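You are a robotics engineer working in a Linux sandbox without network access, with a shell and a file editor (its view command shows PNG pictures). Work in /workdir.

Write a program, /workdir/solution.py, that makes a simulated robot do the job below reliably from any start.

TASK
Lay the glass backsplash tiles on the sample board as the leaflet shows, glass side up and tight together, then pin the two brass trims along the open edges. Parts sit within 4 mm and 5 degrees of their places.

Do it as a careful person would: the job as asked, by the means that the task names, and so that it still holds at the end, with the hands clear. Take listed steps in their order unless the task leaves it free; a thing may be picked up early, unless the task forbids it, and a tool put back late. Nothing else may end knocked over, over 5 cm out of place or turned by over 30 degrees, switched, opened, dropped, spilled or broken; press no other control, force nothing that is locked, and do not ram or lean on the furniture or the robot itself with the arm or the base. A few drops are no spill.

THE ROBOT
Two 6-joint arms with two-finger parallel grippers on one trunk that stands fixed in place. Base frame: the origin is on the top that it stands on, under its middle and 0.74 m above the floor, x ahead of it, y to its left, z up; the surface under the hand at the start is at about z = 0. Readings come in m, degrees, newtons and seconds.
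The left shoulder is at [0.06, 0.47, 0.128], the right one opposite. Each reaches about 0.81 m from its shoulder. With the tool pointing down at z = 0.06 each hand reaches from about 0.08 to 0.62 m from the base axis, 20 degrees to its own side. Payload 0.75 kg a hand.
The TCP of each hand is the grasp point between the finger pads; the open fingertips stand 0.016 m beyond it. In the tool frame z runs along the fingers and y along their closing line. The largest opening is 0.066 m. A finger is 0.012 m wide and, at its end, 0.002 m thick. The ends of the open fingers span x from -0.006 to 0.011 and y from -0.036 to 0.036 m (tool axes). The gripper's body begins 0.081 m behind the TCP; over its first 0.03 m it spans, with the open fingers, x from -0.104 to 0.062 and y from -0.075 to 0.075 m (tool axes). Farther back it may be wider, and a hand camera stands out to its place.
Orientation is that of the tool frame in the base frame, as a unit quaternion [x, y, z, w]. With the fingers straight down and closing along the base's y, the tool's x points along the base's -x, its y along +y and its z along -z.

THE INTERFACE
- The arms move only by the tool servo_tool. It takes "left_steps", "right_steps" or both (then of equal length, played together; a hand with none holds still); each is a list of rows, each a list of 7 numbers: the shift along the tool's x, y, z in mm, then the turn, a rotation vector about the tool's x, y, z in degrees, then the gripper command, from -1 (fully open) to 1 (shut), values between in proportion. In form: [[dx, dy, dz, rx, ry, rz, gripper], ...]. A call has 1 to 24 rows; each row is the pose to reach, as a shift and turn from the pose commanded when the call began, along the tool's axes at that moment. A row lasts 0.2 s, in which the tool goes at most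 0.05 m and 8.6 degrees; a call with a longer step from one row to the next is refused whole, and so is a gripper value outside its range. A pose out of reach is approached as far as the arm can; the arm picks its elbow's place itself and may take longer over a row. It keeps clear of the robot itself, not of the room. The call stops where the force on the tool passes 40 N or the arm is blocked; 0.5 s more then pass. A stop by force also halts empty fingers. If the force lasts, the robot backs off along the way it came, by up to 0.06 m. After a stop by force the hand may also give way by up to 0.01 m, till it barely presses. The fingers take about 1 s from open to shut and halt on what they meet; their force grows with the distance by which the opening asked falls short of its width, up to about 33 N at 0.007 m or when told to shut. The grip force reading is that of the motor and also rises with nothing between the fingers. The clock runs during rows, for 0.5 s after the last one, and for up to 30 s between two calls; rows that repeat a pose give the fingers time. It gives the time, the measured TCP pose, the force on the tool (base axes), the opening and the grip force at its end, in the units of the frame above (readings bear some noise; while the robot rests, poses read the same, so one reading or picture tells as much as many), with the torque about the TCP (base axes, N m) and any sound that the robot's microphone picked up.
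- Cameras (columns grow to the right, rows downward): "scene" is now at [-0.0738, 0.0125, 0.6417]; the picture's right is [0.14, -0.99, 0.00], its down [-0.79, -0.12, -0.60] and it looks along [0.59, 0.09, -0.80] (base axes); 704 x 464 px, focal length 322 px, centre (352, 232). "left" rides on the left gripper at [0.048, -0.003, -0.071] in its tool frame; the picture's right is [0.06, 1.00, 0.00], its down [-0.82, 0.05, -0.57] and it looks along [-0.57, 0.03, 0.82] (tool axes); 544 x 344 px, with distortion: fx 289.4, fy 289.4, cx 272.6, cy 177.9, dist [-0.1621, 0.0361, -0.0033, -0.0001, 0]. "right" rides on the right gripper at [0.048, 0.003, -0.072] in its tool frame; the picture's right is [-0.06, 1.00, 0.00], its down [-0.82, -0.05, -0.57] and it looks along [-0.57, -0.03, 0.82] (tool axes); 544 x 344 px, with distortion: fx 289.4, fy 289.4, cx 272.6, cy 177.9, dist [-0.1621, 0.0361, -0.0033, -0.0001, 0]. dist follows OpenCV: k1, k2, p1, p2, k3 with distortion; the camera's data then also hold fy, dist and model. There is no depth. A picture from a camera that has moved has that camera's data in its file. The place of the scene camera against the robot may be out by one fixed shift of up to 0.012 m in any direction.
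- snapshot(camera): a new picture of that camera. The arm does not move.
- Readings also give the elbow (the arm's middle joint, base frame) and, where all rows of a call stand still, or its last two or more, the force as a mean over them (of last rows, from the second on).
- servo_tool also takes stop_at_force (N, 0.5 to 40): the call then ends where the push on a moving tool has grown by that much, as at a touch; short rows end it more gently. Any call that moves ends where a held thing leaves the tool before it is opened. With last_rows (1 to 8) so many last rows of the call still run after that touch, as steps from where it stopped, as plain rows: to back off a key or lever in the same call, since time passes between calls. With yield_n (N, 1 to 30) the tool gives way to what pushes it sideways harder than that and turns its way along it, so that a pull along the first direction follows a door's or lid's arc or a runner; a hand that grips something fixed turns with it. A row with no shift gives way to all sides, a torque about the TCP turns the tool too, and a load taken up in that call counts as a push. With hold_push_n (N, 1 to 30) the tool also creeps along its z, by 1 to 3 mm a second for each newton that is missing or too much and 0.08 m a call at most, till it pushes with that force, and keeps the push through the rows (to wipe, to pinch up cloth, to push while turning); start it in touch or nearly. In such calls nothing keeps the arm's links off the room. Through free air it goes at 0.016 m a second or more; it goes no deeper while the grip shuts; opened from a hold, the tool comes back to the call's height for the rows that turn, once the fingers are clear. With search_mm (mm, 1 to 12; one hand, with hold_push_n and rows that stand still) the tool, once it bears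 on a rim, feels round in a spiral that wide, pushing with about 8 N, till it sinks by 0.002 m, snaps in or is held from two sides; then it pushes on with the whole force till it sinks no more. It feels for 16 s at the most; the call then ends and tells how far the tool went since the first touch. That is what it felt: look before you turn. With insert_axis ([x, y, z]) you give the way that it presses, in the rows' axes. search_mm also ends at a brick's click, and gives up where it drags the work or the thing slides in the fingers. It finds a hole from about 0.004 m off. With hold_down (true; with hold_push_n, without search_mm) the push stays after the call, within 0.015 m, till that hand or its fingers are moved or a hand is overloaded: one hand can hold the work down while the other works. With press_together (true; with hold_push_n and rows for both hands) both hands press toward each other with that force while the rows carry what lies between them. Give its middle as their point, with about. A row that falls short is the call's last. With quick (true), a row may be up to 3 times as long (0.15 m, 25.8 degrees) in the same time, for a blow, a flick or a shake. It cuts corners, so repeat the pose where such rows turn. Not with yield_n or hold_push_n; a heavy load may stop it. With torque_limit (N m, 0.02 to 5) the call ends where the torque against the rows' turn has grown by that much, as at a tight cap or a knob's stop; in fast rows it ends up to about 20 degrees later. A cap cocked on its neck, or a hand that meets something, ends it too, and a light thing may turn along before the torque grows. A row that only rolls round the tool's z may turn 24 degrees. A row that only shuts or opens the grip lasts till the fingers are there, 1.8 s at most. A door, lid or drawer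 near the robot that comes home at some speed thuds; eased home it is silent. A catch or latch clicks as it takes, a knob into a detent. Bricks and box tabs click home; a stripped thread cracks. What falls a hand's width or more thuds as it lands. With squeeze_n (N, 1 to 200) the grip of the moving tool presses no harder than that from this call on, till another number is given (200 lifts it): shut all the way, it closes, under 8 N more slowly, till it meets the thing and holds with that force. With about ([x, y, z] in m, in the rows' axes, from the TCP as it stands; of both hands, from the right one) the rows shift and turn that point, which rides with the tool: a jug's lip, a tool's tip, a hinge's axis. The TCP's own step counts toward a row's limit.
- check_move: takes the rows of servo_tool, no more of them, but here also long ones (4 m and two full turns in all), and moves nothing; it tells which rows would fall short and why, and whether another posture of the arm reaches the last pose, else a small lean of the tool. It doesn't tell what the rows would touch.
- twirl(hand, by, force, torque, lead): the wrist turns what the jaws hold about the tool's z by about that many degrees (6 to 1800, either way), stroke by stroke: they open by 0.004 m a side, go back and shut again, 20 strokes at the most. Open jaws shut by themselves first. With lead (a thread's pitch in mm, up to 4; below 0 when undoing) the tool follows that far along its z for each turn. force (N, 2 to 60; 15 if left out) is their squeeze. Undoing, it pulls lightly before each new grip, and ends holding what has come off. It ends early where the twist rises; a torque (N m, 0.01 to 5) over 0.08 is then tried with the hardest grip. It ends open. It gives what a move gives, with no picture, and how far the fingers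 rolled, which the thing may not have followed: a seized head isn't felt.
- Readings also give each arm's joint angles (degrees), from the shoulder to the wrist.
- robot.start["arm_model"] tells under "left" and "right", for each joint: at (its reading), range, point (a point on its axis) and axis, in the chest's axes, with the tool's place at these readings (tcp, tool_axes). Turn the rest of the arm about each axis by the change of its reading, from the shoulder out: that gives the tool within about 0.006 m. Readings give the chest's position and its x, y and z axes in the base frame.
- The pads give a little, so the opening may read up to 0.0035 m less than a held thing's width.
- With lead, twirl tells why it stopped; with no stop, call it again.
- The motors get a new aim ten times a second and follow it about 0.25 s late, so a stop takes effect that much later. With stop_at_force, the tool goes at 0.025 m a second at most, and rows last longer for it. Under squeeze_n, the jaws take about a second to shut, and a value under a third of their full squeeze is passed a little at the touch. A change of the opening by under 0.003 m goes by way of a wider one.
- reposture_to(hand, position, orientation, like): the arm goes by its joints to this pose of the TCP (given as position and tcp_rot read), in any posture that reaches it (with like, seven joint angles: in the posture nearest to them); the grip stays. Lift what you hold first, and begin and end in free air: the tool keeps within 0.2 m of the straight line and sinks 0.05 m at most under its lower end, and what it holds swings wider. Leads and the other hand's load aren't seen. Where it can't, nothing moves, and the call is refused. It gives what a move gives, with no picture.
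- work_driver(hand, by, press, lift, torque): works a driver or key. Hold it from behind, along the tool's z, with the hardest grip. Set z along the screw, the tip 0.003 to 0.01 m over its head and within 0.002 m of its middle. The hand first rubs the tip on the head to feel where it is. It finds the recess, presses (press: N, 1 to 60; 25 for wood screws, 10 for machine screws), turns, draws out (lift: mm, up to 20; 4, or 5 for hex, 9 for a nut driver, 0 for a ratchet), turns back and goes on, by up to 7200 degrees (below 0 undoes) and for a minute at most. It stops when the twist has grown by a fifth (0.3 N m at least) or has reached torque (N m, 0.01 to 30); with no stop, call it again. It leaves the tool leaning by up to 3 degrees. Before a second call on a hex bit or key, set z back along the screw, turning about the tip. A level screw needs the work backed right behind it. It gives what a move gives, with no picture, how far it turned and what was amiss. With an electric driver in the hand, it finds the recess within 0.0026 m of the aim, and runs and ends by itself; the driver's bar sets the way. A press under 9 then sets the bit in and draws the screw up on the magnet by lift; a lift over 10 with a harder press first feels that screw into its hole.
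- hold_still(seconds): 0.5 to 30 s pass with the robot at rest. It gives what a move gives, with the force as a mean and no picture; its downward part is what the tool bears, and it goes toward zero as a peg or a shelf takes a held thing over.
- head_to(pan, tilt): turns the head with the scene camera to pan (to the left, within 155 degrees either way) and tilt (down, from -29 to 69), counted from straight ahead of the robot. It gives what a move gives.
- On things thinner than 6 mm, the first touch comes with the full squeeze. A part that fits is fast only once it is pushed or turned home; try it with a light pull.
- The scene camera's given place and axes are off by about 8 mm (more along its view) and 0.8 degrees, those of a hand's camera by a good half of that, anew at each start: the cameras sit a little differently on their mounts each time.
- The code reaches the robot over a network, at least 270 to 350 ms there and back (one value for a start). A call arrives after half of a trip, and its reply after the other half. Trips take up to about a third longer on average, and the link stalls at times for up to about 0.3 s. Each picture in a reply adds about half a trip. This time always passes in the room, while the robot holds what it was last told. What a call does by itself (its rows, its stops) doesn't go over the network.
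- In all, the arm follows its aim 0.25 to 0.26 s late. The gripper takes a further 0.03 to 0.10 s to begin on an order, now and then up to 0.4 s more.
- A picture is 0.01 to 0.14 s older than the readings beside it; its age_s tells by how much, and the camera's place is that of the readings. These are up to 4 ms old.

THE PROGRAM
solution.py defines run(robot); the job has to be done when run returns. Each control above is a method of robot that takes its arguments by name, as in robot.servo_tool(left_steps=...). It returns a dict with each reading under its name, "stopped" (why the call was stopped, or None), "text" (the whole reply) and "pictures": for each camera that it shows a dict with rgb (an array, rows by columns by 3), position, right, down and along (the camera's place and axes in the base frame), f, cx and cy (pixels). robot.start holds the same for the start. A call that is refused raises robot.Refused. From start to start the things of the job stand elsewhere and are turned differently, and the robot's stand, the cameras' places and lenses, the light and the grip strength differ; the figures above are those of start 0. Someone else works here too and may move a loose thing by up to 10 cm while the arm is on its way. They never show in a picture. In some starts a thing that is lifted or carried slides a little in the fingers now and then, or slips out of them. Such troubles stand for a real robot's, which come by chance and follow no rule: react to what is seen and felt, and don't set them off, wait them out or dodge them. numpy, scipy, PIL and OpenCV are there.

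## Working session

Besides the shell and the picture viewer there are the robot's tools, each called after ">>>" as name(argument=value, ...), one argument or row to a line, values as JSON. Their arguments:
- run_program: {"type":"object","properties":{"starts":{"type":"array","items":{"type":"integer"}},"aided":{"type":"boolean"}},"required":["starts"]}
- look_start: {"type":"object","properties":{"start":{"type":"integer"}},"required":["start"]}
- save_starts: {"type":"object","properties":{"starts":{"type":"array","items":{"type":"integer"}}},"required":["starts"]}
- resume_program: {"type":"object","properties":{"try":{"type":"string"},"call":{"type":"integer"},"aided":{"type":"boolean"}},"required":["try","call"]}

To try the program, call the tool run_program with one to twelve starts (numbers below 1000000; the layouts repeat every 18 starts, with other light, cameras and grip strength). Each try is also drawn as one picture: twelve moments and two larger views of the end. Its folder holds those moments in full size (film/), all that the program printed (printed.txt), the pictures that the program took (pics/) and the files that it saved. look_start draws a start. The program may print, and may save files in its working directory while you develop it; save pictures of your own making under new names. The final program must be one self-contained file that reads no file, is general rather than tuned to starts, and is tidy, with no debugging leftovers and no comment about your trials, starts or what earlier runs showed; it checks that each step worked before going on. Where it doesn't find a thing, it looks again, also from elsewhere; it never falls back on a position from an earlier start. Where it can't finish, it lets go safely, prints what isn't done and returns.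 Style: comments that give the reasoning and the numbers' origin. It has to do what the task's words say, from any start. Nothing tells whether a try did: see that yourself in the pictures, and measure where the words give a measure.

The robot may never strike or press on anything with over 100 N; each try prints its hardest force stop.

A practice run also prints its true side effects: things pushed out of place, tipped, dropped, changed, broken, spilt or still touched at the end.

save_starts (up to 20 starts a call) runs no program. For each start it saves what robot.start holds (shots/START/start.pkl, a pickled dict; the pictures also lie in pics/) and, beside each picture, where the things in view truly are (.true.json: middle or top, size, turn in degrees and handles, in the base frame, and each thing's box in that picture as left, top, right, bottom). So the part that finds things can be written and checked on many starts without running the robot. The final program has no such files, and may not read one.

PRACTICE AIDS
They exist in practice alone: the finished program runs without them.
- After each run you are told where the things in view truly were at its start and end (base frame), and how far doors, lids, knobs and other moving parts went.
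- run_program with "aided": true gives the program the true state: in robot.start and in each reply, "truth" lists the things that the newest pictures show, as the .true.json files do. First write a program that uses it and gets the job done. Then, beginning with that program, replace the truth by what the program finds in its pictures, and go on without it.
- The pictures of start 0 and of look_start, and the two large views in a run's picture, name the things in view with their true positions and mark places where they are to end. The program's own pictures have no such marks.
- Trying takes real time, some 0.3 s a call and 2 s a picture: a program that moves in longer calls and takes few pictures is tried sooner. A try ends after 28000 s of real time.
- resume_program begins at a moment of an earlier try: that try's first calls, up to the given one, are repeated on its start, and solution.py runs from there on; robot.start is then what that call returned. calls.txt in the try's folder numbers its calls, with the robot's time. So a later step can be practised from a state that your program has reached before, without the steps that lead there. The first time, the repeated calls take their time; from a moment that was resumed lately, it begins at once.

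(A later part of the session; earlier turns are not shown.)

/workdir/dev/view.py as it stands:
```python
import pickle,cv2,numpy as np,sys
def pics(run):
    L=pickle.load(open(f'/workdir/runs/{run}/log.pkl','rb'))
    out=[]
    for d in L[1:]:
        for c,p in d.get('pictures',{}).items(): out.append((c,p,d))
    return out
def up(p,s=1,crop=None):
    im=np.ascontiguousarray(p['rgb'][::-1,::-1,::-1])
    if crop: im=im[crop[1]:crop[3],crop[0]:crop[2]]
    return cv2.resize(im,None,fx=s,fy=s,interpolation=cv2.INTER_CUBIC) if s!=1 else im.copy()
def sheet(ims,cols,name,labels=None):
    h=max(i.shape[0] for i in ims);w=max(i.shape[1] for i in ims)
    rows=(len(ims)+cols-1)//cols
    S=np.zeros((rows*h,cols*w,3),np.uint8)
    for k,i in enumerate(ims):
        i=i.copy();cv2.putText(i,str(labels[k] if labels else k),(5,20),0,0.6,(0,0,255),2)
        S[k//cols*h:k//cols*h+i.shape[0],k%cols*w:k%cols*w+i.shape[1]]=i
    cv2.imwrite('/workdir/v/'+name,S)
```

```bash
cd /workdir; cat src/p5_plan.py src/p6_bench.py
```

```text
# ---------------------------------------------------------------------------
# Choosing arm, grip and way
# ---------------------------------------------------------------------------

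HOVER = 42 * MM
LOWEST_HOVER = 68 * MM  # a carried trim's pins then clear a trim on its cradles by 14 mm
# Leaning the hand lengthens the reach. Beyond these its cameras come near the parts.
LEANS = np.array([0, 8, -8, 16, -16, 23, -23, 30]) * DEG
# The fingertips go this far under a part's top: nearly to a tile's underside,
# and on a trim so that its pins are well in before a finger meets the tiles.
TILE_GRIP, TRIM_GRIP = 6.3 * MM, 8.5 * MM
# How much wider than a part the fingers open to take it, and what less room costs.
FINGER_PLAYS = [16 * MM, 8 * MM]
CRAMPED = dict(zip(FINGER_PLAYS + [0.0], (0, 2, 20)))

Grip = namedtuple("Grip", "side lean along")


def above(hand):
    return shift(z=max(HOVER, LOWEST_HOVER - hand[2, 3])) @ hand


def grip_pose(kind, lean, along=0.0):
    """The hand in a part's frame: it grips across the width and faces along x."""
    depth = TRIM_GRIP if kind in TRIM_KINDS else TILE_GRIP
    height = kind.size[2] / 2 - depth + TIP_HALF_WIDTH * abs(math.sin(lean))
    return shift(along, 0, height) @ turn(1, -lean) @ POINTING_DOWN


class Room:
    """What stands up from the table and has to be kept clear of."""

    # The camera mast and the arms' feet: x, y, radius, height.
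    POSTS = [(0, 0, 0.06, 0.7), (0.06, 0.47, 0.11, 0.16), (0.06, -0.47, 0.11, 0.16)]
    HAND = np.r_[box_corners(HAND_BODY), [(0, -0.036, 0), (0, 0.036, 0)]]

    def __init__(self):
        self.leaflet = np.array([0.4, 0.05])
        self.left_wall = 0.59  # it can't be nearer than the left arm's foot allows
        self.snags = []

    def put_leaflet_behind(self, board):
        """The leaflet's stand begins 45 mm or more beyond the board, and about in line with it."""
        self.leaflet = np.array([apply(board, box_corners(SLAB))[:, 0].max() + 0.04, board[1, 3]])

    def find_left_wall(self, picture):
        """The wall lies at least as far out as the table's wood is seen to go."""
        ys = np.arange(self.left_wall, 0.85, 5 * MM)
        points = np.array([[(x, y, 0) for x in np.arange(0.15, 0.7, 10 * MM)] for y in ys])
        pixels = picture.pixels(points)
        shown = picture.shows(pixels) & (np.linalg.norm(points - picture.camera[:3, 3], axis=2) < 0.5)
        wood = (sample(picture.colours["wood"], pixels) * shown).sum(1)
        self.left_wall = ys[wood > np.maximum(6, shown.sum(1) / 2)].max(initial=self.left_wall)

    def intrusion(self, points):
        """How deep the worst of some points reaches into anything."""
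        x, y, z = points.T
        # The stand is 0.42 m wide and 0.27 m high, and its face leans back by 30 degrees.
        depths = [np.minimum.reduce([x - self.leaflet[0] - 0.6 * z, 0.26 - np.abs(y - self.leaflet[1]), 0.29 - z])]
        depths += [np.minimum(radius - np.hypot(x - a, y - b), height - z) for a, b, radius, height in self.POSTS]
        # Ornaments stand in the far right corner; walls run along the back and the left.
        depths += [np.minimum.reduce([x - 0.5, -0.42 - y, 0.22 - z]), x - 0.76, y - self.left_wall + 15 * MM]
        return max(0.0, np.max(depths))

    def strain(self, arm, *hands):
        """A cost for working at poses: infinite out of reach, about 1 for a mild drawback."""
        joints = [arm.solve(hand) for hand in hands]
        if any(angles is None for angles in joints):
            return math.inf
        # A straight elbow makes the hand unsteady, a twisted wrist means long turns.
        stretch = ramp(min(angles[2] for angles in joints), 70 * DEG, 32 * DEG)
        # Where a hand has met something before, it likely would again.
        snags = sum(distance(hands[0], snag) < 7 * MM and abs(hands[0][:3, 1] @ snag[:3, 1]) > 0.9 for snag in self.snags)
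        return (3 * stretch ** 2 + 0.4 * (joints[0][5] / math.pi) ** 2 + 6 * snags
                + self.intrusion(apply(hands[0], self.HAND)) / (8 * MM))

    def route(self, arm, goal, carried):
        """Poses on the way to a goal, the goal last. carried are points that ride with the hand."""
        start, end = arm.hand, arm.solve(goal, SAFE_LEEWAY / 2)
        if end is None:
            return [goal]
        points = np.r_[self.HAND, carried]

        def via(x, y, share):
            pose = forward(arm.side, arm.joints + share * (end - arm.joints))
            pose[:3, 3] = x, y, start[2, 3] + share * (goal[2, 3] - start[2, 3])
            return pose

        def cost(poses):
            joints, worst = arm.joints, 0.0
            for pose in poses:
                if arm.solve(pose, SAFE_LEEWAY / 2) is None:
                    return math.inf
                for joints in arm.line(joints, pose, TRAVEL_STEP):
                    worst = max(worst, self.intrusion(apply(forward(arm.side, joints), points)))
            return worst + len(poses) * MM

        (x0, y0), (x1, y1) = start[:2, 3], goal[:2, 3]
        inner = np.clip(min(x0, x1), 0.24, 0.34)
        return min([[goal], [via(x0, y1, 0.7), goal], [via(x1, y0, 0.3), goal],
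                    [via(inner, y0, 0.2), via(inner, y1, 0.8), goal]], key=cost)


def finger_play(obstacles, kind, pose, grip):
    """How much wider than a part the fingers can open without meeting any (box, pose); 0 if they have no room."""
    width = np.abs(grip[:3, 1]) @ kind.size
    for play in FINGER_PLAYS:
        # Heights are known to about 3 mm, so the finger's last 3 mm are left out.
        finger = np.array([(x, y, -z) for x in (-7, 0, 7) for y, z in ((-2, 3), (3, 3), (5.5, 8), (8, 13))]) * MM
        points = apply(pose @ grip, np.r_[on_finger(finger, width + play, 1), on_finger(finger, width + play, -1)])
        if all(box_distance(box, apply(inverse(place), points)).min() > 0 for box, place in obstacles):
            return play
    return 0.0


def grips(room, arms, kind, pose, crosswise=True, obstacles=(), among=None):
    """For each grip that can be had on a part, its cost and the part's pose turned to suit it."""
    found = {}
    turns = same_looks(kind) if crosswise else same_looks(GREEN)
    # Off its middle a part tends to turn in the fingers, so that is a last resort.
    offset = min(25 * MM, kind.size[0] / 5)
    for along in (0.0, -offset, offset):
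        plays = [finger_play(obstacles, kind, pose @ turned, grip_pose(kind, 0, along)) for turned in turns]
        for arm, lean in itertools.product(arms, LEANS):
            grip, local = Grip(arm.side, lean, along), grip_pose(kind, lean, along)
            if np.linalg.norm(pose[:3, 3] - shoulder(arm.side)) > 0.74 or (among and grip not in among):
                continue
            cost, index = min((room.strain(arm, pose @ turned @ local, above(pose @ turned @ local)) + CRAMPED[plays[index]], index)
                              for index, turned in enumerate(turns))
            if cost < math.inf:
                found[grip] = cost + (lean / (35 * DEG)) ** 2 + 1.7 * abs(along) / offset, pose @ turns[index]
    return found


def cheapest(first, second):
    """The cost and the grip that suit two sets of grips best; the grip is None if they share none."""
    return min([(first[grip][0] + second[grip][0], grip) for grip in first if grip in second] or [(math.inf, None)])


def resting_places(kind, laid):
    """Flat places on the board to set a part down for the other hand, as (cost, pose)."""
    boxes = [SLAB] + RAILS + [slot_box(slot) for slot in laid]
    low, high = (np.array([getattr(box, end) for box in boxes]) for end in ("low", "high"))

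    def heights(points, grown):
        inside = np.all((points[:, None, :2] >= low[:, :2] - grown) & (points[:, None, :2] <= high[:, :2] + grown), 2)
        return np.where(inside, high[:, 2], -1).max(1)

    length, width, thickness = kind.size
    # A trim stands on its pins, which have to miss all joints and holes.
    feet, legs, margin = outline_points(0.8 * length, 0.8 * width), 0.0, 0.1 * MM
    if kind in TRIM_KINDS:
        feet, legs, margin = pin_feet(kind), PIN_LENGTH, 7 * MM
    # The part itself, and the room that the open fingers need.
    needed = np.r_[outline_points(length, width), outline_points(12 * MM, width + 26 * MM)]
    for x, y, angle in itertools.product(np.arange(-140, 141, 20) * MM, np.arange(-105, 106, 15) * MM, np.arange(0, 180, 30) * DEG):
        pose = shift(x, y) @ turn(2, angle)
        points = apply(pose, feet)
        under = np.r_[heights(points, margin), heights(points, -margin if legs else margin)]
        if under.min() < max(under.max(), 0) or np.linalg.norm(points[:, None, :2] - HOLES, axis=2).min() < 1.5 * margin:
            continue
        if heights(apply(pose, needed), 8 * MM).max() <= under[0] + 0.75 * legs:
            # Fingers may disturb laid tiles, so the bare board is better.
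            yield (2.0 if under[0] > 0 else 0.0), shift(z=under[0] + legs + thickness / 2) @ pose


# A finger's near and far edge from its tip up, in the hand's frame.
FINGER_SIDES = np.r_[np.linspace((4.9, 0, 0), (14.1, 0, -46), 24), np.linspace((-4.9, 0, 0), (-21.5, 0, -46), 24)] * MM
PUSH_HEIGHT, PUSH_RUN_UP = 2 * MM, 9 * MM


def pushing_poses(direction):
    """Ways for both fingertips to touch a tile's edge at the origin from behind a direction, as (cost, hand).

    Two fingertips side by side push a tile square, where one would let it jam askew.
    """
    for sign, lean in itertools.product((1, -1), LEANS):
        hand = hand_pose(0, 0, 0, math.atan2(sign * direction[1], sign * direction[0]), lean)
        points = apply(hand, FINGER_SIDES)
        points[:, 2] += (raised := PUSH_HEIGHT - points[:, 2].min())
        ahead = (points[points[:, 2] < 8 * MM] @ direction).max()
        # Fingers that hang over the tile press it down more than they push it.
        overhang = (points[points[:, 2] < 20 * MM] @ direction).max() - ahead
        # Facing the tile, the camera sees the rails behind it.
        cost = (lean / (35 * DEG)) ** 2 + 2 * ramp(overhang, 5 * MM, 10 * MM) + 0.5 * (sign < 0)
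        yield cost, shift(*(-ahead * direction + (0, 0, raised))) @ hand


# ---------------------------------------------------------------------------
# Getting about the bench and looking at it
# ---------------------------------------------------------------------------

BOARD_SLACK, PART_SLACK = spread(4, 4, 3, 1, 1, 2), spread(8, 8, 4, 2, 2, 5)
# Views of the board from well spread postures show all six joint offsets:
# facing (from the line shoulder to board, degrees), lean (degrees), height.
CALIBRATION_VIEWS = [(0, -15, 0.2), (60, 0, 0.14), (110, -15, 0.13), (0, 25, 0.1), (-50, 0, 0.14), (-90, -15, 0.15)]
# Points that each hand looks at in a search, y counted to its own side; the trays' usual places first.
SEARCH_POINTS = [[(0.3, 0.3), (0.44, 0.3), (0.44, 0.46), (0.3, 0.46)],
                 [(0.3, 0.58), (0.46, 0.6), (0.56, 0.46), (0.52, 0.24), (0.38, 0.16), (0.22, 0.2), (0.16, 0.06)],
                 [(0.2, 0.36), (0.37, 0.38), (0.37, 0.53), (0.5, 0.38), (0.5, 0.14), (0.3, 0.1), (0.16, 0.15)]]


class Bench:
    """The arms, and what is known of the things before them."""

    def __init__(self, robot):
        self.arms = [Arm(robot, side) for side in SIDES]
        self.room = Room()
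        self.board = None
        self.laid, self.loose = [], []
        self.parked = set()

    # Moving

    def go(self, arm, goal, *further, alone=True):
        """Travels to a pose over the parts, once the other arm is out of the way."""
        for other in self.arms:
            if alone and other is not arm and other.side not in self.parked:
                self.park(other)
        self.parked.discard(arm.side)
        if arm.hand[2, 3] < LOWEST_HOVER - 10 * MM:
            arm.move((shift(z=LOWEST_HOVER - arm.hand[2, 3]) @ arm.hand, CAREFUL_STEP))
        carried = np.zeros((0, 3))
        if arm.load:
            carried = apply(arm.load.hold, box_corners(part_box(arm.load.kind)))
        try:
            arm.move(*self.room.route(arm, goal, carried), *further)
        except Trouble:
            if not arm.load:
                self.room.snags.append(goal)
            raise
        if arm.load and not arm.holding:
            raise Trouble(f"the {arm.load.kind.name} slipped out of the {arm.side} hand")

    def park(self, arm):
        self.go(arm, hand_pose(0.29, -0.47 * SIDES[arm.side], 0.15, 0), alone=False)
        self.parked.add(arm.side)

    def effort(self, arm, hand):
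        """A cost for getting an arm to a pose, on the scale of Room.strain."""
        joints = arm.solve(hand)
        if joints is None:
            return math.inf
        return np.abs(joints - arm.joints).max() / (70 * DEG) + (arm.side in self.parked) * 1.5

    # Looking

    def views(self, target, height, facings=np.arange(0, 360, 30) * DEG, leans=(-15, 0, 15, 28)):
        """Vantages on a point as (arm, hand): the handiest first, then from other sides."""
        options = []
        for arm, facing, lean in itertools.product(self.arms, facings, leans):
            hand = vantage(target, height, facing, lean * DEG)
            cost = self.room.strain(arm, hand) + self.effort(arm, hand) + (lean / 30) ** 2 + 3 * bool(arm.load)
            if cost < 15:
                options.append((cost, facing, arm, hand))
        used = []
        for _, facing, arm, hand in sorted(options, key=lambda option: option[0]):
            if all(abs(wrap(facing - other)) > 50 * DEG for other in used):
                used.append(facing)
                yield arm, hand

    def look(self, arm, hand):
        if not arm.load:
            arm.opening = FULL_GAP
        self.go(arm, hand)
        return arm.picture()

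    def covers(self, picture=None, arm=None):
        """The loose parts, and the one in the hand, as things that may hide others."""
        covers = [(part_box(part.kind), part.pose) for part in self.loose]
        if arm and arm.load:
            covers.append((part_box(arm.load.kind), picture.hand @ arm.load.hold))
        return covers

    def obstacles(self, part):
        """What may be in the way of fingers that take a part, as (box, pose)."""
        boxes = RAILS + [slot_box(slot) for slot in self.laid]
        if box_distance(SLAB, (inverse(self.board.pose) @ part.pose)[:3, 3] * (1, 1, 0)) > 0:
            boxes.append(SLAB)
        return ([(box, self.board.pose) for box in boxes]
                + [(part_box(other.kind), other.pose) for other in self.loose if other is not part])

    def follow_board(self, arm, picture):
        return self.board.follow(picture, board_shape(self.laid), BOARD_SLACK, self.covers(picture, arm))

    def locate_board(self):
        """Finds the board anew, for it lies loose and may have been moved."""
        middle = np.array([0.33, 0.06, BOARD_TOP]) if self.board is None else self.board.pose[:3, 3]
        for aside in ((0, 0), (-0.09, 0), (0, -0.1), (0, 0.1)):
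            for arm, hand in itertools.islice(self.views(middle + (*aside, 0), 0.17), 3):
                picture = self.look(arm, hand)
                fit = find_board(picture, board_shape(self.laid), self.covers(picture, arm), self.board and self.board.pose)
                if fit:
                    if self.board is None or apply(fit.pose, box_corners(SLAB))[:, 0].max() > self.room.leaflet[0]:
                        self.room.put_leaflet_behind(fit.pose)
                    self.board = Thing(fit.pose, fit.covariance, picture.hand)
                    return
        raise Trouble("the sample board wasn't found")

    def calibrate(self):
        """Finds the cameras' mounts, the board and the joints' offsets."""
        for arm in self.arms:
            arm.opening = FULL_GAP
            self.park(arm)
            for facing in (40, -40, 90):
                if find_mount(arm):
                    break
                self.go(arm, hand_pose(*arm.hand[:3, 3], facing * DEG), alone=False)
        self.locate_board()
        calibration = Calibration()
        for arm in self.arms:
            learned = 0
            for count, (facing, lean, height) in enumerate(CALIBRATION_VIEWS * 2):
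                if count >= len(CALIBRATION_VIEWS) and learned >= 5:
                    break
                middle = self.board.pose[:3, 3]
                out = (middle - shoulder(arm.side)) * (1, 1, 0)
                facing = math.atan2(out[1], out[0]) - SIDES[arm.side] * facing * DEG
                # If the board's middle is out of reach, a nearer part of it will do.
                hands = (vantage(middle - back * out, height + 0.02 * (count >= len(CALIBRATION_VIEWS)), facing, lean * DEG)
                         for back in np.arange(0, 0.35, 0.02))
                hand = next((hand for hand in hands if self.room.strain(arm, hand) < 3.5), None)
                fit = None if hand is None else find_board(self.look(arm, hand), board_shape(), near=self.board.pose)
                if fit and calibration.learn(arm, fit):
                    learned += 1
                    self.board = Thing(calibration.board(), LEFT_OVER)
                    for each, offsets in zip(self.arms, calibration.state[:12].reshape(2, 6)):
                        each.offsets = offsets.copy()
            if learned < 3:
                raise Trouble(f"the {arm.side} hand saw too little of the board to work by")

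    def is_fixed(self, picture, kind, pose):
        """Whether what looks like a loose part is a rail, a laid part or a drawing on the leaflet."""
        boxes = RAILS + [slot_box(slot) for slot in self.laid]
        middle, eye = apply(inverse(self.board.pose), [pose[:3, 3], picture.camera[:3, 3]])
        # A part's height is unsure, so follow the line of sight to where it would lie on the board.
        middle += (eye - middle) * (kind.size[2] / 2 - middle[2]) / (eye[2] - middle[2])
        margin = 8 * MM if kind in TRIM_KINDS else 2 * MM
        return (any(box.colour == kind.colour and box_distance(box, middle) < margin for box in boxes)
                and (kind in TRIM_KINDS or abs(math.sin(2 * heading(inverse(self.board.pose) @ pose))) < 0.15)
                or self.room.intrusion(pose[None, :3, 3]) > 0.03)

    def scan(self, picture, tilt=3):
        """Adds the parts in a picture to the loose ones. Of two sightings in one place, the better stays."""
        self.room.find_left_wall(picture)
        voted = []
        for kind in dict.fromkeys(slot.kind for slot in self.open_slots()):
            for fit, seen in sighted_parts(picture, kind, 4 + sum(slot.kind.colour == kind.colour for slot in self.laid), tilt):
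                if self.is_fixed(picture, kind, fit.pose):
                    continue
                part = Part(kind, fit.pose, fit.covariance, picture.hand, (seen.whole, fit.support * min(1, fit.seen / 250)))
                rivals = [other for other in self.loose if part.overlaps(other)]
                part.votes = next((other.votes for other in rivals if other.kind.size == kind.size), {})
                best = max(rivals + [part], key=lambda each: each.rank)
                self.loose = [other for other in self.loose if other not in rivals] + [best]
                if best.votes is part.votes:
                    best.vote({} if any(votes is best.votes for votes in voted) else seen.shades)
                    voted.append(best.votes)

    def open_slots(self):
        return [slot for slot in sum(ROWS, []) + TRIMS if not any(slot is done for done in self.laid)]

    def stock(self, kind):
        """The loose parts of a kind; those seen only in part count while there are no others."""
        parts = [part for part in self.loose if part.kind == kind]
        return [part for part in parts if part.rank[0]] or parts

    def search(self, enough, rounds=SEARCH_POINTS):
        """Looks over the table till enough() holds."""
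        for points, arm in itertools.product(rounds, self.arms):
            for x, y in points:
                if enough():
                    return
                target = np.array([x, -SIDES[arm.side] * y, 0.024])
                out = target - shoulder(arm.side)
                hands = (vantage(target, 0.18, math.atan2(out[1], out[0]), lean * DEG) for lean in (-15, -5, 5, 15))
                hand = next((hand for hand in hands if self.room.strain(arm, hand) < 3.5), None)
                if hand is not None:
                    self.scan(self.look(arm, hand))

    def survey(self):
        self.search(lambda: False, SEARCH_POINTS[:1])

    def look_for(self, kind, place):
        """Searches around the place where a part went missing. It may have fallen, and moved others."""
        def reach(part):
            return np.linalg.norm(part.pose[:2, 3] - place[:2])

        others = [part for part in self.loose if part.kind == kind and reach(part) > 0.02]
        self.loose = [part for part in self.loose if reach(part) > 0.12]
        if np.linalg.norm(place[:2] - self.board.pose[:2, 3]) < 0.35:
            self.locate_board()
        for arm, hand in itertools.islice(self.views(np.r_[place[:2], 0.024], 0.16, leans=(-15, 0, 15)), 4):
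            self.scan(self.look(arm, hand), tilt=9)
            new = [part for part in self.stock(kind) if all(distance(part.pose, other.pose) > 0.015 for other in others)]
            if new:
                min(new, key=reach).astray = True
                if new[0].rank[0]:
                    return
```

```bash
cd /workdir; cat src/p7_job.py src/p9_run.py src/debug.py; cat dev/ed.py; ls dev runs
```

```text
# ---------------------------------------------------------------------------
# Handling parts
# ---------------------------------------------------------------------------

SLIDE_STEP = 3.5 * MM
RELAY_COST = 4.0


class Missing(Trouble):
    """A part isn't where it was taken to be."""

    def __init__(self, kind, place):
        super().__init__(f"the {kind.name} is no longer at {np.round(place, 3)}")
        self.kind, self.place = kind, place


class Handler(Bench):
    """Picks parts up and gets them into the hand that can reach their place."""

    def arm(self, side):
        return self.arms[list(SIDES).index(side)]

    def grips_at(self, slot):
        return grips(self.room, self.arms, slot.kind, self.board.pose @ slot.place, crosswise=False)

    def relay(self, slot, first):
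        """The best place to set a part down for the other hand: cost, first grip and pose on the board."""
        last, best = self.grips_at(slot), (math.inf, None, None)
        among = [grip for each in (first, last) for grip in sorted(each, key=lambda grip: each[grip][0])[:8]]
        for extra, place in resting_places(slot.kind, self.laid):
            middle = grips(self.room, self.arms, slot.kind, self.board.pose @ place, among=among)
            cost, grip = cheapest(first, middle)
            cost += RELAY_COST + extra + cheapest(middle, last)[0]
            if cost < best[0]:
                best = cost, grip, inverse(self.board.pose) @ middle[grip][1]
        return best

    def fetch(self, slot):
        """Gets a part for a slot in hand. Returns the arm and the slot's place, turned to suit the grip."""
        for _ in range(6):
            self.search(lambda: self.stock(slot.kind))
            last = self.grips_at(slot)
            # A part that has gone astray may lie on others or in the way, so it goes first.
            parts = [part for part in self.stock(slot.kind) if part.astray] or self.stock(slot.kind)
            choices = [(part, grips(self.room, self.arms, slot.kind, part.pose, obstacles=self.obstacles(part))) for part in parts]
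            if not choices:
                raise Trouble(f"no {slot.kind.name} was found")
            plans = [(*cheapest(first, last), None, part, first) for part, first in choices]
            if min(plan[0] for plan in plans) > RELAY_COST + 2:
                plans += [(*self.relay(slot, first), part, first) for part, first in choices if first]
            cost, grip, resting, part, first = min(plans, key=lambda plan: plan[0])
            if cost == math.inf:
                self.loose.remove(part)
                raise Trouble(f"no hand can bring the {slot.kind.name} to its place")
            arm, part.pose = self.arm(grip.side), first[grip][1]
            if self.pick(arm, part, grip_pose(slot.kind, grip.lean, grip.along)):
                if resting is None:
                    return arm, inverse(self.board.pose) @ last[grip][1]
                self.set_down(arm, resting)
        raise Trouble(f"the {slot.kind.name} didn't get into the right hand")

    def pick(self, arm, part, grip):
        """Takes a part up. False, with nothing touched, if a close look calls for another plan."""
        kind, shape = part.kind, part_shape(part.kind)
        planned = finger_play(self.obstacles(part), kind, part.pose, grip)
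        for _ in range(3):
            picture = self.look(arm, above(part.pose @ grip))
            if not part.follow(picture, shape, PART_SLACK):
                raise Missing(kind, part.pose[:3, 3])
            if distance(arm.hand, above(part.pose @ grip)) < 12 * MM:
                break
        seen = looks(picture, kind, part.pose)
        if max(seen.shades.values()) < 0.15 or (seen.runs_on and part.rank[0]):
            raise Missing(kind, part.pose[:3, 3])
        part.vote(seen.shades)
        play = finger_play(self.obstacles(part), kind, part.pose, grip)
        if part.kind != kind or (planned and not play) or arm.solve(part.pose @ grip, SAFE_LEEWAY / 2) is None:
            return False
        # A last look from just over the part takes out the error that the way down has brought.
        arm.opening = np.abs(grip[:3, 1]) @ kind.size + max(play, FINGER_PLAYS[-1])
        arm.move(part.pose @ shift(z=kind.size[2] + 6 * MM) @ grip)
        if not part.follow(arm.picture(), shape, spread(2, 1)):
            raise Missing(kind, part.pose[:3, 3])
        self.descend(arm, part.pose @ grip)
        hand = arm.hand
        arm.move(0.0, pressing=True)
        self.loose.remove(part)
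        arm.load = Load(part, hand)
        if not arm.holding:
            self.room.snags.append(hand)
            raise Trouble(f"the fingers shut to {arm.gap / MM:.0f} mm on the {kind.name}")
        arm.move((above(hand), CAREFUL_STEP))
        return True

    def descend(self, arm, goal):
        """Brings the fingertips the last bit down, and makes sure that they got there."""
        for _ in range(3):
            arm.move((goal, CAREFUL_STEP), pressing=True)
            miss = arm.hand[:3, 3] - goal[:3, 3]
            if miss[2] > 4.5 * MM or (miss[2] < 1.2 * MM and np.linalg.norm(miss[:2]) < 2.5 * MM):
                break
        if miss[2] > 3.5 * MM:
            self.room.snags.append(goal)
            raise Trouble(f"the {arm.side} fingers came down on something")

    def hover(self, arm, place):
        """Brings the held part over a place on the board, and sees how the two lie to each other."""
        for _ in range(3):
            picture = self.look(arm, above(self.board.pose @ place @ inverse(arm.load.hold)))
            arm.load.follow(picture)
            if self.follow_board(arm, picture):
                return
            before = self.board.pose
            self.locate_board()
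            # With the board unmoved, it was only this view that showed too little of it.
            if np.linalg.norm(apply(before, place[:3, 3]) - apply(self.board.pose, place[:3, 3])) < 6 * MM:
                return self.go(arm, above(self.board.pose @ place @ inverse(arm.load.hold)))
        raise Trouble("the board keeps moving")

    def lower(self, arm, place):
        """Lowers the held part till it rests at a place on the board."""
        goal = self.board.pose @ shift(z=-1.5 * MM) @ place @ inverse(arm.load.hold)
        arm.move(shift(z=24 * MM) @ goal, (goal, CAREFUL_STEP), pressing=True)
        # The soft joints may have left it hanging.
        gap = arm.hand[2, 3] - goal[2, 3]
        if gap > 2 * MM:
            arm.move((shift(z=-1 * MM) @ goal, SLIDE_STEP), pressing=True)
        if not arm.holding:
            raise Trouble(f"the {arm.load.kind.name} slipped out of the {arm.side} hand")

    def let_go(self, arm, play):
        """Opens by play and rises. Returns the part, which is loose again."""
        part, hand = arm.load.part, arm.hand
        part.pose, part.covariance, part.seen_from = hand @ arm.load.hold, spread(1.5, 1), None
        opening, arm.load, part.astray = arm.load.width + play, None, True
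        self.loose.append(part)
        arm.move(opening, (above(hand), CAREFUL_STEP))
        return part

    def set_down(self, arm, place):
        self.hover(arm, place)
        self.lower(arm, place)
        self.let_go(arm, 12 * MM)


# ---------------------------------------------------------------------------
# Laying the tiles
# ---------------------------------------------------------------------------

UP, LEFT = np.array([0.0, 1, 0]), np.array([-1.0, 0, 0])
# A tile is set down this far out from its place: clear of its neighbour for all
# the hand's error, and with room for a finger between it and the row above.
SET_DOWN_OFFSET = np.array([9, -14, 0]) * MM
# A push aims this far past the place, for the hand's error, and adds a force
# that moves three tiles but not the board. A little of it holds the tile in its corner.
OVERSHOOT, PUSH_FORCE, CORNER_FORCE = 1.5 * MM, 3.0, 0.8
TIGHT, NEAR_ENOUGH = 1.1 * MM, 3 * MM


class Tiler(Handler):

    def lay_tile(self, slot):
        arm, place = self.fetch(slot)
        self.hover(arm, shift(*SET_DOWN_OFFSET) @ place)
        self.lower(arm, shift(*SET_DOWN_OFFSET) @ place)
        against = shift(-OVERSHOOT, SET_DOWN_OFFSET[1], -0.5 * MM) @ place
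        arm.move((self.board.pose @ against @ inverse(arm.load.hold), SLIDE_STEP), force=self.board.pose[:3, :3] @ LEFT * PUSH_FORCE)
        # At ease again, the fingers won't jerk the tile as they open.
        arm.move((arm.hand, SLIDE_STEP), pressing=True)
        part = self.let_go(arm, 6 * MM)
        self.push(slot, UP, -SET_DOWN_OFFSET[1])
        self.loose.remove(part)
        self.laid.append(slot)

    def push(self, slot, direction, gap):
        """Pushes a tile that lies gap short of its place home with both fingertips."""
        edge = (slot.place[:3, 3] - direction * slot.kind.size / 2) * (1, 1, 0)
        aside = UP + LEFT - direction

        def at(hand, back):
            return self.board.pose @ shift(*(edge - back * direction)) @ hand

        start = gap + PUSH_RUN_UP
        cost, arm, hand = min(((extra + self.room.strain(arm, at(hand, start), at(hand, 0), above(at(hand, start)), above(at(hand, 0)))
                                + self.effort(arm, at(hand, start)), arm, hand)
                               for arm in self.arms for extra, hand in pushing_poses(direction)), key=lambda option: option[0])
        if cost == math.inf:
            raise Trouble(f"no hand reaches behind the {slot.kind.name}")
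        if not self.follow_board(arm, self.look(arm, above(at(hand, start)))):
            self.locate_board()
            self.go(arm, above(at(hand, start)))
        # The fingers widen upward, so they stay 14 mm inside the tile's corners and thus off the rails.
        arm.opening = np.clip(np.abs(aside) @ slot.kind.size - 28 * MM, 7 * MM, 50 * MM)
        arm.move(shift(z=15 * MM) @ at(hand, start))
        self.descend(arm, at(hand, start))
        arm.move((at(hand, -OVERSHOOT), SLIDE_STEP), force=self.board.pose[:3, :3] @ (PUSH_FORCE * direction + CORNER_FORCE * aside))
        arm.move((at(hand, 6 * MM), SLIDE_STEP), (above(at(hand, 6 * MM)), CAREFUL_STEP))

    def inspect(self, slot):
        """How a laid part lies to its place, as a step in the board's axes; None if it isn't seen there."""
        others = [other for other in self.laid if other is not slot]
        for attempt in range(2):
            middle = apply(self.board.pose, slot.place[:3, 3])
            for arm, hand in itertools.islice(self.views(middle, 0.125), 2):
                picture = self.look(arm, hand)
                if self.board.follow(picture, board_shape(self.laid, with_tiles=False), BOARD_SLACK, self.covers()):
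                    fit = refit(picture, laid_shape(slot, others), self.board.pose @ slot.place,
                                spread(2, 2, 0.3, 0.2, 0.2, 1), spread(6, 6, 3, 3, 4, 5))
                    if fit:
                        step = to_step(inverse(self.board.pose @ slot.place) @ fit.pose)
                        return np.kron(np.eye(2), slot.place[:3, :3]) @ step
            if attempt == 0:
                self.locate_board()
        return None

    def tighten(self, slot):
        """Checks a laid tile, and pushes it again while one of its corners stands out."""
        for pushes in range(4):
            error = self.inspect(slot)
            if error is None or error[2] > 2.2 * MM or np.abs(error[3:]).max() > 12 * DEG:
                self.laid = [other for other in self.laid if other is not slot]
                raise Missing(slot.kind, apply(self.board.pose, slot.place[:3, 3]))
            gap, direction = max(((-error[:3] @ direction + abs(error[5]) * side / 4, direction)
                                  for direction, side in zip((UP, LEFT), slot.kind.size)), key=lambda option: option[0])
            if gap < TIGHT + pushes * 0.4 * MM or pushes == 3:
                break
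            self.push(slot, direction, gap)
        if gap > NEAR_ENOUGH:
            raise Trouble(f"the {slot.kind.name} stays {gap / MM:.0f} mm from its place")


# ---------------------------------------------------------------------------
# The job
# ---------------------------------------------------------------------------

class Job(Tiler):

    def recover(self, trouble):
        """After a trouble: empties the hands safely and finds what went astray."""
        missing = [(trouble.kind, trouble.place)] if isinstance(trouble, Missing) else []
        for arm in self.arms:
            if arm.holding:
                places = [(extra + self.room.strain(arm, hand, above(hand)), place)
                          for extra, spot in resting_places(arm.load.kind, self.laid) for turned in same_looks(GREEN)
                          for place in [spot @ turned] for hand in [self.board.pose @ place @ inverse(arm.load.hold)]]
                self.set_down(arm, min(places, key=lambda option: option[0])[1])
            elif arm.load:
                missing.append((arm.load.kind, arm.hand[:3, 3]))
                arm.move(arm.load.width + FINGER_PLAYS[0])
                arm.load = None
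        for kind, place in missing:
            self.look_for(kind, place)

    def insist(self, step, *arguments):
        """Tries a step till it works, five times at the most."""
        trouble = None
        for _ in range(5):
            try:
                if trouble:
                    self.recover(trouble)
                return step(*arguments)
            except Trouble as new:
                trouble = new
                print(f"Trouble: {trouble}")
        raise trouble

    def tile(self, slot, ends_row):
        if any(slot is other for other in self.open_slots()):
            self.lay_tile(slot)
        self.tighten(slot)
        if ends_row:
            self.push(slot, LEFT, NEAR_ENOUGH)
            self.tighten(slot)

    def work(self):
        self.insist(self.calibrate)
        self.insist(self.survey)
        for row in ROWS:
            for slot in row:
                self.insist(self.tile, slot, slot is row[-1])


def run(robot):
    job = Job(robot)
    try:
        job.work()
    except Trouble as trouble:
        print(f"Not done, because {trouble}:", ", ".join(slot.kind.name for slot in job.open_slots()))
    for arm in job.arms:
        job.park(arm)


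# ---- development hooks (not in the final program) ----
import pickle as _pk, time as _tm, traceback as _tb, os as _os, glob as _gl
LOG = dict(pics=[], fits=[], calls=[], notes=[], saves=[])
_U = np.array([1e3] * 3 + [1 / DEG] * 3)
np.set_printoptions(precision=1, suppress=True, linewidth=200)
_T = dict(t=0.0, n=0)
_FN = _tb.extract_stack()[-1].filename
def _where():
    return '>'.join(f.name for f in _tb.extract_stack()[:-2] if f.name[0] not in '_<' and f.name not in ('run', 'work', 'insist', 'call') and f.filename == _FN)
class _Spy:
    def __init__(s, r): s._r = r; s.start = r.start; s.Refused = r.Refused
    def __getattr__(s, name):
        f = getattr(s._r, name)
        def call(**k):
            r = f(**k); _T['n'] += 1
            _T['t'] = r.get('time_s', _T['t'])
            if r.get('truth'): _T['truth'] = r['truth']
            LOG['calls'].append(dict(n=_T['n'], name=name, args=k, where=_where(), reply={a: b for a, b in r.items() if a not in ('pictures', 'truth')}))
            if r.get('stopped'): note('[stopped: %s]' % r['stopped'][:160])
            return r
        return call
_pic0 = Arm.picture
def _pic(self):
    p = _pic0(self); p.index = len(LOG['pics'])
    d = dict(p.data); d['rgb'] = cv2.imencode('.png', d['rgb'])[1]
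    j = _T.get('job')
    LOG['pics'].append(dict(data=d, mount=self.mount, hand=p.hand, gap=p.gap, side=self.side, n=_T['n'], t=_T['t'], where=_where(), offsets=self.offsets.copy(), truth=_T.get('truth'),
        laid=len(j.laid) if j else 0, board=j and j.board and j.board.pose, hold=self.load and self.load.hold))
    return p
Arm.picture = _pic
_fit0 = fit_shape
def fit_shape(picture, shape, guess, covariance, covers=()):
    f = _fit0(picture, shape, guess, covariance, covers)
    try: px = Outline(picture, shape, f.pose, covers).pixels.astype(np.float16)
    except Exception: px = np.zeros((0, 2))
    LOG['fits'].append(dict(pic=getattr(picture, 'index', -1), where=_where(), guess=guess, prior=covariance, fit=tuple(f), px=px, camera=picture.camera,
        boxes=[tuple(b) for b in shape.boxes], plain=[tuple(b) for b in shape.plain], edges=[tuple(e) for e in shape.fixed_edges], covers=[(tuple(b), p) for b, p in covers]))
    return f
def note(*a):
    LOG['notes'].append('%d t=%.0f p%d ' % (_T['n'], _T['t'], len(LOG['pics']) - 1) + ' '.join(str(x) for x in a))
_print = print
def print(*a, **k): note('PRINT', *a); _print('t=%.0f' % _T['t'], *[str(x)[:170] for x in a], **k)
def _wrap(cls, name, after):
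    f = getattr(cls, name, None)
    if f is None: return
    def _w(self, *a, **k):
        r = f(self, *a, **k)
        try: x = after(self, r, *a, **k)
        except Exception as e: x = ('hook failed', e)
        if x is not None: note(name, *x)
        return r
    _w.__name__ = name; setattr(cls, name, _w)
def _stock(j): return [' | '.join('%s%s %s' % (p.kind.name[:11], '' if p.rank[0] else '?', np.round(p.pose[:3, 3] * 1e3).astype(int)) for p in j.loose)]
def _plain(j):
    return dict(arms=[dict(offsets=a.offsets, mount=a.mount, command=a.command, command_known=a.command_known, opening=a.opening,
                           load=a.load and dict(kind=a.load.kind.name, hold=a.load.hold, width=a.load.width)) for a in j.arms], leaflet=j.room.leaflet, wall=j.room.left_wall, parked=set(j.parked),
                board=dict(j.board.__dict__), laid=[i for i, s in enumerate(sum(ROWS, []) + TRIMS) if any(s is o for o in j.laid)],
                loose=[{**p.__dict__, 'kind': p.kind.name, 'votes': dict(p.votes)} for p in j.loose], n=_T['n'], t=_T['t'])
def _save(j, tag):
    LOG['saves'].append({**_plain(j), 'tag': tag}); return ['SAVE', tag]
def _restore(j, s):
    K = {k.name: k for k in TILE_KINDS + TRIM_KINDS}
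    for a, d in zip(j.arms, s['arms']):
        a.__dict__.update(d)
        if d['load']:
            a.load = Load.__new__(Load); a.load.__dict__.update(d['load']); a.load.kind = K[d['load']['kind']]
            a.load.part = Part(a.load.kind, a.hand @ a.load.hold, LEFT_OVER); a.load.part.pins_known = True; a.load.part.votes = {a.load.kind.colour: 1.0}
    j.room.leaflet, j.parked = s['leaflet'], set(s['parked']); j.room.left_wall = s.get('wall', 0.63); j.board = Thing(None, None); j.board.__dict__.update(s['board'])
    j.laid = [(sum(ROWS, []) + TRIMS)[i] for i in s['laid']]
    for d in s['loose']:
        p = Part(K[d['kind']], d['pose'], d['covariance']); p.__dict__.update({**d, 'kind': p.kind}); j.loose.append(p)
    _T['n'], _T['t'] = s['n'], s['t']
_wrap(Job, 'calibrate', lambda j, r: [np.r_[j.arms[0].offsets, j.arms[1].offsets] / DEG, to_step(j.board.pose) * _U])
_wrap(Job, 'survey', lambda j, r: ['wall %.3f' % j.room.left_wall] + _stock(j))
_wrap(Job, 'look_for', lambda j, r, *a: _stock(j))
_wrap(Job, 'locate_board', lambda j, r: [to_step(j.board.pose) * _U])
_wrap(Job, 'follow_board', lambda j, r, *a: None if r else ['FAILED'])
_wrap(Load, 'follow', lambda l, r, *a: None if r else ['in hand FAILED'])
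_wrap(Job, 'pick', lambda j, r, a, p, g: [r, a.side, p.kind.name, np.round(p.pose[:3, 3] * 1e3), 'lean %.0f gap %.1f' % (math.atan2(g[0, 2], -g[2, 2]) / DEG, a.gap * 1e3)])
_wrap(Job, 'lower', lambda j, r, a, p: [to_step(inverse(p) @ inverse(j.board.pose) @ a.hand @ a.load.hold) * _U])
_wrap(Job, 'set_down', lambda j, r, a, p: [to_step(p) * _U])
_wrap(Job, 'push', lambda j, r, s, d, g: [s.kind.name, d, '%.1f' % (g * 1e3)])
_wrap(Job, 'inspect', lambda j, r, s, *a: [s.kind.name, None if r is None else r * _U])
_wrap(Job, 'insist', lambda j, r, step, *a: _save(j, step.__name__ + ' ' + (a[0].kind.name if a else '')))
_init0 = Job.__init__
def _init(self, robot):
    _init0(self, robot); _T['job'] = self
    if robot.start.get('time_s', 0) > 5:
        # resumed: take the state that an earlier try saved at this very moment
        for f in sorted(_gl.glob('/workdir/runs/*/saves.pkl'), reverse=True):
            for s in _pk.load(open(f, 'rb')):
                if abs(s['t'] - robot.start['time_s']) < 0.02 and np.allclose(s['at'], robot.start['left_position'] + robot.start['right_position'], atol=0.004):
                    _restore(self, s); self.calibrate = self.survey = lambda: None; _print('restored', f, s['tag']); return
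        raise RuntimeError('no saved state at %s' % robot.start['time_s'])
Job.__init__ = _init
_save0 = _save
def _save(j, tag):
    r = _save0(j, tag); c = [c['reply'] for c in LOG['calls'] if 'left_position' in c['reply']]
    if c: LOG['saves'][-1]['at'] = list(c[-1]['left_position']) + list(c[-1]['right_position'])
    else: LOG['saves'].pop()
    return r
_run = run
def run(robot):
    try: _run(_Spy(robot))
    except Exception: _print(_tb.format_exc()[-1200:])
    finally:
        _print('calls', _T['n'], 'pics', len(LOG['pics']), 'sim s', _T['t'], 'cpu', round(_tm.process_time()))
        _pk.dump(LOG, open('log.pkl', 'wb')); _pk.dump(LOG['saves'], open('saves.pkl', 'wb')); open('notes.txt', 'w').write('\n'.join(LOG['notes']) + '\n')
def sub(f,a,b):
    s=open('/workdir/src/'+f).read()
    assert s.count(a)==1,(f,s.count(a),a[:70])
    open('/workdir/src/'+f,'w').write(s.replace(a,b))
def between(f,a,b,new):
    "replaces from the start of a up to (not including) b; b=None: to the end"
    s=open('/workdir/src/'+f).read()
    assert s.count(a)==1,(f,s.count(a),a[:70])
    i=s.index(a);j=len(s) if b is None else s.index(b,i+1)
    open('/workdir/src/'+f,'w').write(s[:i]+new+s[j:])
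dev:
an1.py
an2.py
an3.py
an4.py
an5.py
an6.py
an7.py
an8.py
bg.py
boardfit.pkl
e1.py
e2.py
e3.py
e4.py
e5.py
e6.py
e7.py
ed.py
ehead.py
explib.py
feas.py
fingerfit.pkl
jm.py
jm2.py
jm3.py
kin0.py
lay.py
mosaic.py
moved.py
plot.py
pushes.py
show.py
stiff.py
t.py
tb1.py
tfollow.py
tilegeo.py
tp1.py
tplan.py
tscan.py
view.py
vis0.py
wall.py
x_stiff.py
zoom.py

runs:
002_start1
003_start0
004_start13
004_start2
004_start3
005_start3
006_start4
007_start4
008_start29
008_start4
009_start4
010_start4
011_start4
012_start0
012_start10
012_start15
012_start2
012_start3
012_start6
013_start10
013_start15
014_start0
014_start10
014_start15
014_start2
014_start3
```

```bash
cd /workdir; ls runs/014_start0; tail -30 runs/014_start0/notes.txt | cut -c1-260; grep SAVE runs/014_start15/notes.txt | tail -3; grep SAVE runs/012_start6/notes.txt | tail -2; cat dev/show.py dev/t.py; cat build.sh
```

```text
calls.txt
film
film.png
log.pkl
notes.txt
pics
printed.txt
saves.pkl
solution.py
297 t=719 p81 inspect white tile [ 0.6  0.6 -0.1  0.   0.1  0.2]
297 t=719 p81 insist SAVE tile white tile
305 t=737 p83 pick True right white tile [ 482. -151.   27.] lean 23 gap 48.7
308 t=744 p84 lower [ 0.4 -0.9  0.2 -0.2 -0.1  0.1]
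318 t=769 p85 push white tile [0. 1. 0.] 14.0
320 t=774 p86 inspect white tile [1.3 0.9 0.3 0.  0.1 0.2]
327 t=790 p87 push white tile [-1.  0.  0.] 1.4
329 t=792 p88 inspect white tile [-1.3  0.7  1.1  0.4 -2.3 -0. ]
335 t=805 p89 push white tile [-1.  0.  0.] 3.0
337 t=808 p90 inspect white tile [-1.1  0.4  1.3 -0.3 -2.4  0.5]
337 t=808 p90 insist SAVE tile white tile
392 t=950 p113 pick True left green tile [ 296. -155.   26.] lean 30 gap 48.8
396 t=961 p114 lower [ 3.6 -0.5  2.4 -0.1 -0.7 -0.1]
405 t=984 p115 push green tile [0. 1. 0.] 14.0
407 t=987 p116 inspect green tile [ 0.7  1.  -0.1  0.  -0.  -0.4]
407 t=987 p116 insist SAVE tile green tile
415 t=1006 p118 pick True left teal tile [357. 571.  28.] lean 0 gap 48.8
420 t=1021 p119 lower [-0.5  1.4  0.8  0.5  0.2 -0.3]
429 t=1044 p120 push teal tile [0. 1. 0.] 14.0
431 t=1046 p121 inspect teal tile [-0.3  1.4 -0.1 -0.   0.   0.2]
431 t=1046 p121 insist SAVE tile teal tile
439 t=1064 p123 pick True left teal half tile [599. 457.  26.] lean 8 gap 48.4
444 t=1078 p124 lower [ 3.3  2.8  2.1  0.9 -0.3  0.1]
453 t=1102 p125 push teal half tile [0. 1. 0.] 14.0
455 t=1104 p126 inspect teal half tile [ 7.   2.3 -1.1  0.1 -0.4 -0.2]
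462 t=1126 p127 push teal half tile [-1.  0.  0.] 7.1
464 t=1128 p128 inspect teal half tile [-1.   0.5 -0.1 -0.   0.   0. ]
470 t=1142 p129 push teal half tile [-1.  0.  0.] 3.0
472 t=1144 p130 inspect teal half tile [-1.   0.5 -0.  -0.  -0.   0.1]
472 t=1144 p130 insist SAVE tile teal half tile
328 t=792 p83 insist SAVE tile green tile
351 t=845 p88 insist SAVE tile teal tile
383 t=924 p95 insist SAVE tile teal half tile
480 t=1197 p151 insist SAVE tile teal tile
510 t=1274 p158 insist SAVE tile teal half tile
# show.py RUN i,j,k|a:b|RUN2/i [cols] [scale] [nodots]: pictures of a dev run with the last fits drawn
import sys,pickle,cv2,numpy as np,glob
sys.path.insert(0,'/workdir/dev')
from view import sheet
def load(r): return pickle.load(open(sorted(glob.glob('/workdir/runs/*'+r))[-1]+'/log.pkl','rb'))
L=load(sys.argv[1]);idx=[]
for part in sys.argv[2].split(','):
    if '/' in part: r,part=part.split('/');L=load(r)
    if ':' in part: a,b=part.split(':');idx+=[(L,i) for i in range(int(a),min(int(b),len(L['pics'])))]
    else: idx.append((L,int(part)))
cols=int(sys.argv[3]) if len(sys.argv)>3 else 3;s=float(sys.argv[4]) if len(sys.argv)>4 else 1
ims=[];labs=[]
for L,i in idx:
    p=L['pics'][i];im=np.ascontiguousarray(cv2.imdecode(p['data']['rgb'],1)[::-1,::-1,::-1]);H,W=im.shape[:2]
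    if s!=1: im=cv2.resize(im,None,fx=s,fy=s,interpolation=cv2.INTER_CUBIC if s>1 else cv2.INTER_AREA)
    F=[f for f in L['fits'] if f['pic']==i%len(L['pics'])]
    if len(sys.argv)<=5:
        for f in F:
            if f['fit'][2]<0.5 and len(F)>6: continue
            for u in f['px'].astype(float): cv2.circle(im,tuple(np.round(((np.array([W,H])-1-u+.5)*s-.5)*16).astype(int)),int(10*max(s,1)**.5),(0,0,255) if f['fit'][2]>.72 else (255,0,255),-1,cv2.LINE_AA,4)
    ims.append(im);labs.append('%d %s %s'%(i,p['where'].split('>')[-1][:14],' '.join('%.2f'%f['fit'][2] for f in F[:5])))
sheet(ims,cols,'a.png',labs)
# common test imports: the real sources + loaders
import glob,pickle,json,time,sys,os
for f in sorted(glob.glob('/workdir/src/p?_*.py')): exec(compile(open(f).read(),f,'exec'))
sys.path.insert(0,'/workdir/dev')
from view import sheet
np.set_printoptions(precision=2,suppress=True,linewidth=200)
U=np.array([1e3]*3+[1/DEG]*3)
def old(run):
    L=pickle.load(open(f'/workdir/runs/{run}/log.pkl','rb'));out=[];last=L[0];th={};hist=[]
    for d in L:
        if 'left_position' in d: last=d;hist.append(d)
        for t in d.get('truth',[]) or []:
            key=t['name']
            if key.endswith('tile') or 'strip' in key: key=key+str(t['centre'])
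            th[key]=t
        for c,p in d.get('pictures',{}).items():
            if c!='scene': out.append(dict(h=c,p=p,r=last,th=dict(th),tag=d['tag'],hist=list(hist[-6:])))
    return out
def readhand(h,p): return frame(np.array([p['right'],p['down'],p['along']]).T,p['position'])@inverse(given_mount(h))
def upim(pic,s=1):
    im=np.ascontiguousarray(pic.data['rgb'][::-1,::-1,::-1]);return cv2.resize(im,None,fx=s,fy=s,interpolation=cv2.INTER_CUBIC) if s!=1 else im
def dots(im,pic,shape,pose,col=(0,0,255),s=1,covers=()):
    o=Outline(pic,shape,pose,covers)
    for u in o.pixels: cv2.circle(im,tuple(np.round(((pic.size-1-u+.5)*s-.5)*16).astype(int)),12 if s==1 else 20,col,-1,cv2.LINE_AA,4)
    return im
def classim(pic):
    cols=dict(grey=(128,128,128),wood=(40,80,130),tray=(110,70,30),green=(0,255,0),teal=(200,200,0),blue=(255,0,0),white=(255,255,255),yellow=(0,230,255))
    im=sum(pic.colours[k][...,None]*np.array(c) for k,c in cols.items())*pic.free[...,None]
    return np.ascontiguousarray(np.clip(im,0,255).astype(np.uint8)[::-1,::-1])
def truepose(t,z=None): return shift(*t['centre'][:2],t['centre'][2] if z is None else z)@turn(2,t['yaw']*DEG)
def findmount(h,p,gap):
    mount=given_mount(h);pic=Picture(p,mount,np.eye(4),gap);pic.free[4:-4,4:-4]=1
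    cov=adjoint(mount)@spread(4,4,5.5,.3,.3,.3)@adjoint(mount).T
    f=fit_shape(pic,finger_shape(gap),np.eye(4),cov);return inverse(f.pose)@mount,f
def newlog(run): return pickle.load(open(sorted(glob.glob('/workdir/runs/*'+run))[-1]+'/log.pkl','rb'))
def getpic(L,i):
    p=L['pics'][i];d=dict(p['data']);d['rgb']=cv2.imdecode(d['rgb'],1);pic=Picture(d,p['mount'],p['hand'],p['gap']);pic.index=i;return pic
def bundle(items,build,p0,names,iters=4,prior=3.0):
    "items: [pic,pose,covers]; build(params mm)->Shape with a fixed edge layout"
    p=np.array(p0,float)
    for it in range(iters):
        A=np.eye(len(p))/prior**2;b=-(p-p0)/prior**2;rs=[]
        for item in items:
            pic,pose,covers=item;sh=build(p);f=fit_shape(pic,sh,pose,spread(2,1),covers);item[1]=f.pose
            if f.support<.7: continue
            o=Outline(pic,sh,f.pose,covers);st,off=o.strengths(4);best=(st*np.exp(-.5*(off/1.5)**2)).argmax(1);i=np.arange(len(best));st,miss=st[i,best],off[i,best]
            w=st/(1+(miss/.7)**2)**2/.35**2*np.minimum(1,4/np.bincount(o.which)[o.which]);J=[]
            for k in range(len(p)):
                q=p.copy();q[k]+=.002;o2=Outline(pic,build(q),f.pose,covers)
                J.append(np.sum((o2.pixels-o.pixels)*o.outward,1)/.002 if len(o2.pixels)==len(o.pixels) else 0*miss)
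            J=np.array(J).T;J[np.abs(J)>20]=0;J=np.c_[J,np.ones(len(J))][:,:len(p)];S=o.slopes;N=np.linalg.inv(S.T@(S*w[:,None])+np.linalg.inv(spread(5,2)));K=J.T@(S*w[:,None])
            A+=J.T@(J*w[:,None])-K@N@K.T;b+=J.T@(w*miss)-K@N@(S.T@(w*miss));rs.append(f.support)
        p+=np.linalg.solve(A,b);print(it,len(rs),'support %.3f'%np.mean(rs))
    print(' '.join('%s=%.2f(%.2f)'%x for x in zip(names,p,np.sqrt(np.diag(np.linalg.inv(A))))));return p
#!/bin/bash
# build.sh [extra files...]: concatenates the parts into solution.py
cd /workdir; cat src/p?_*.py "$@" > solution.py; python3 -m py_compile solution.py && wc -l solution.py
```

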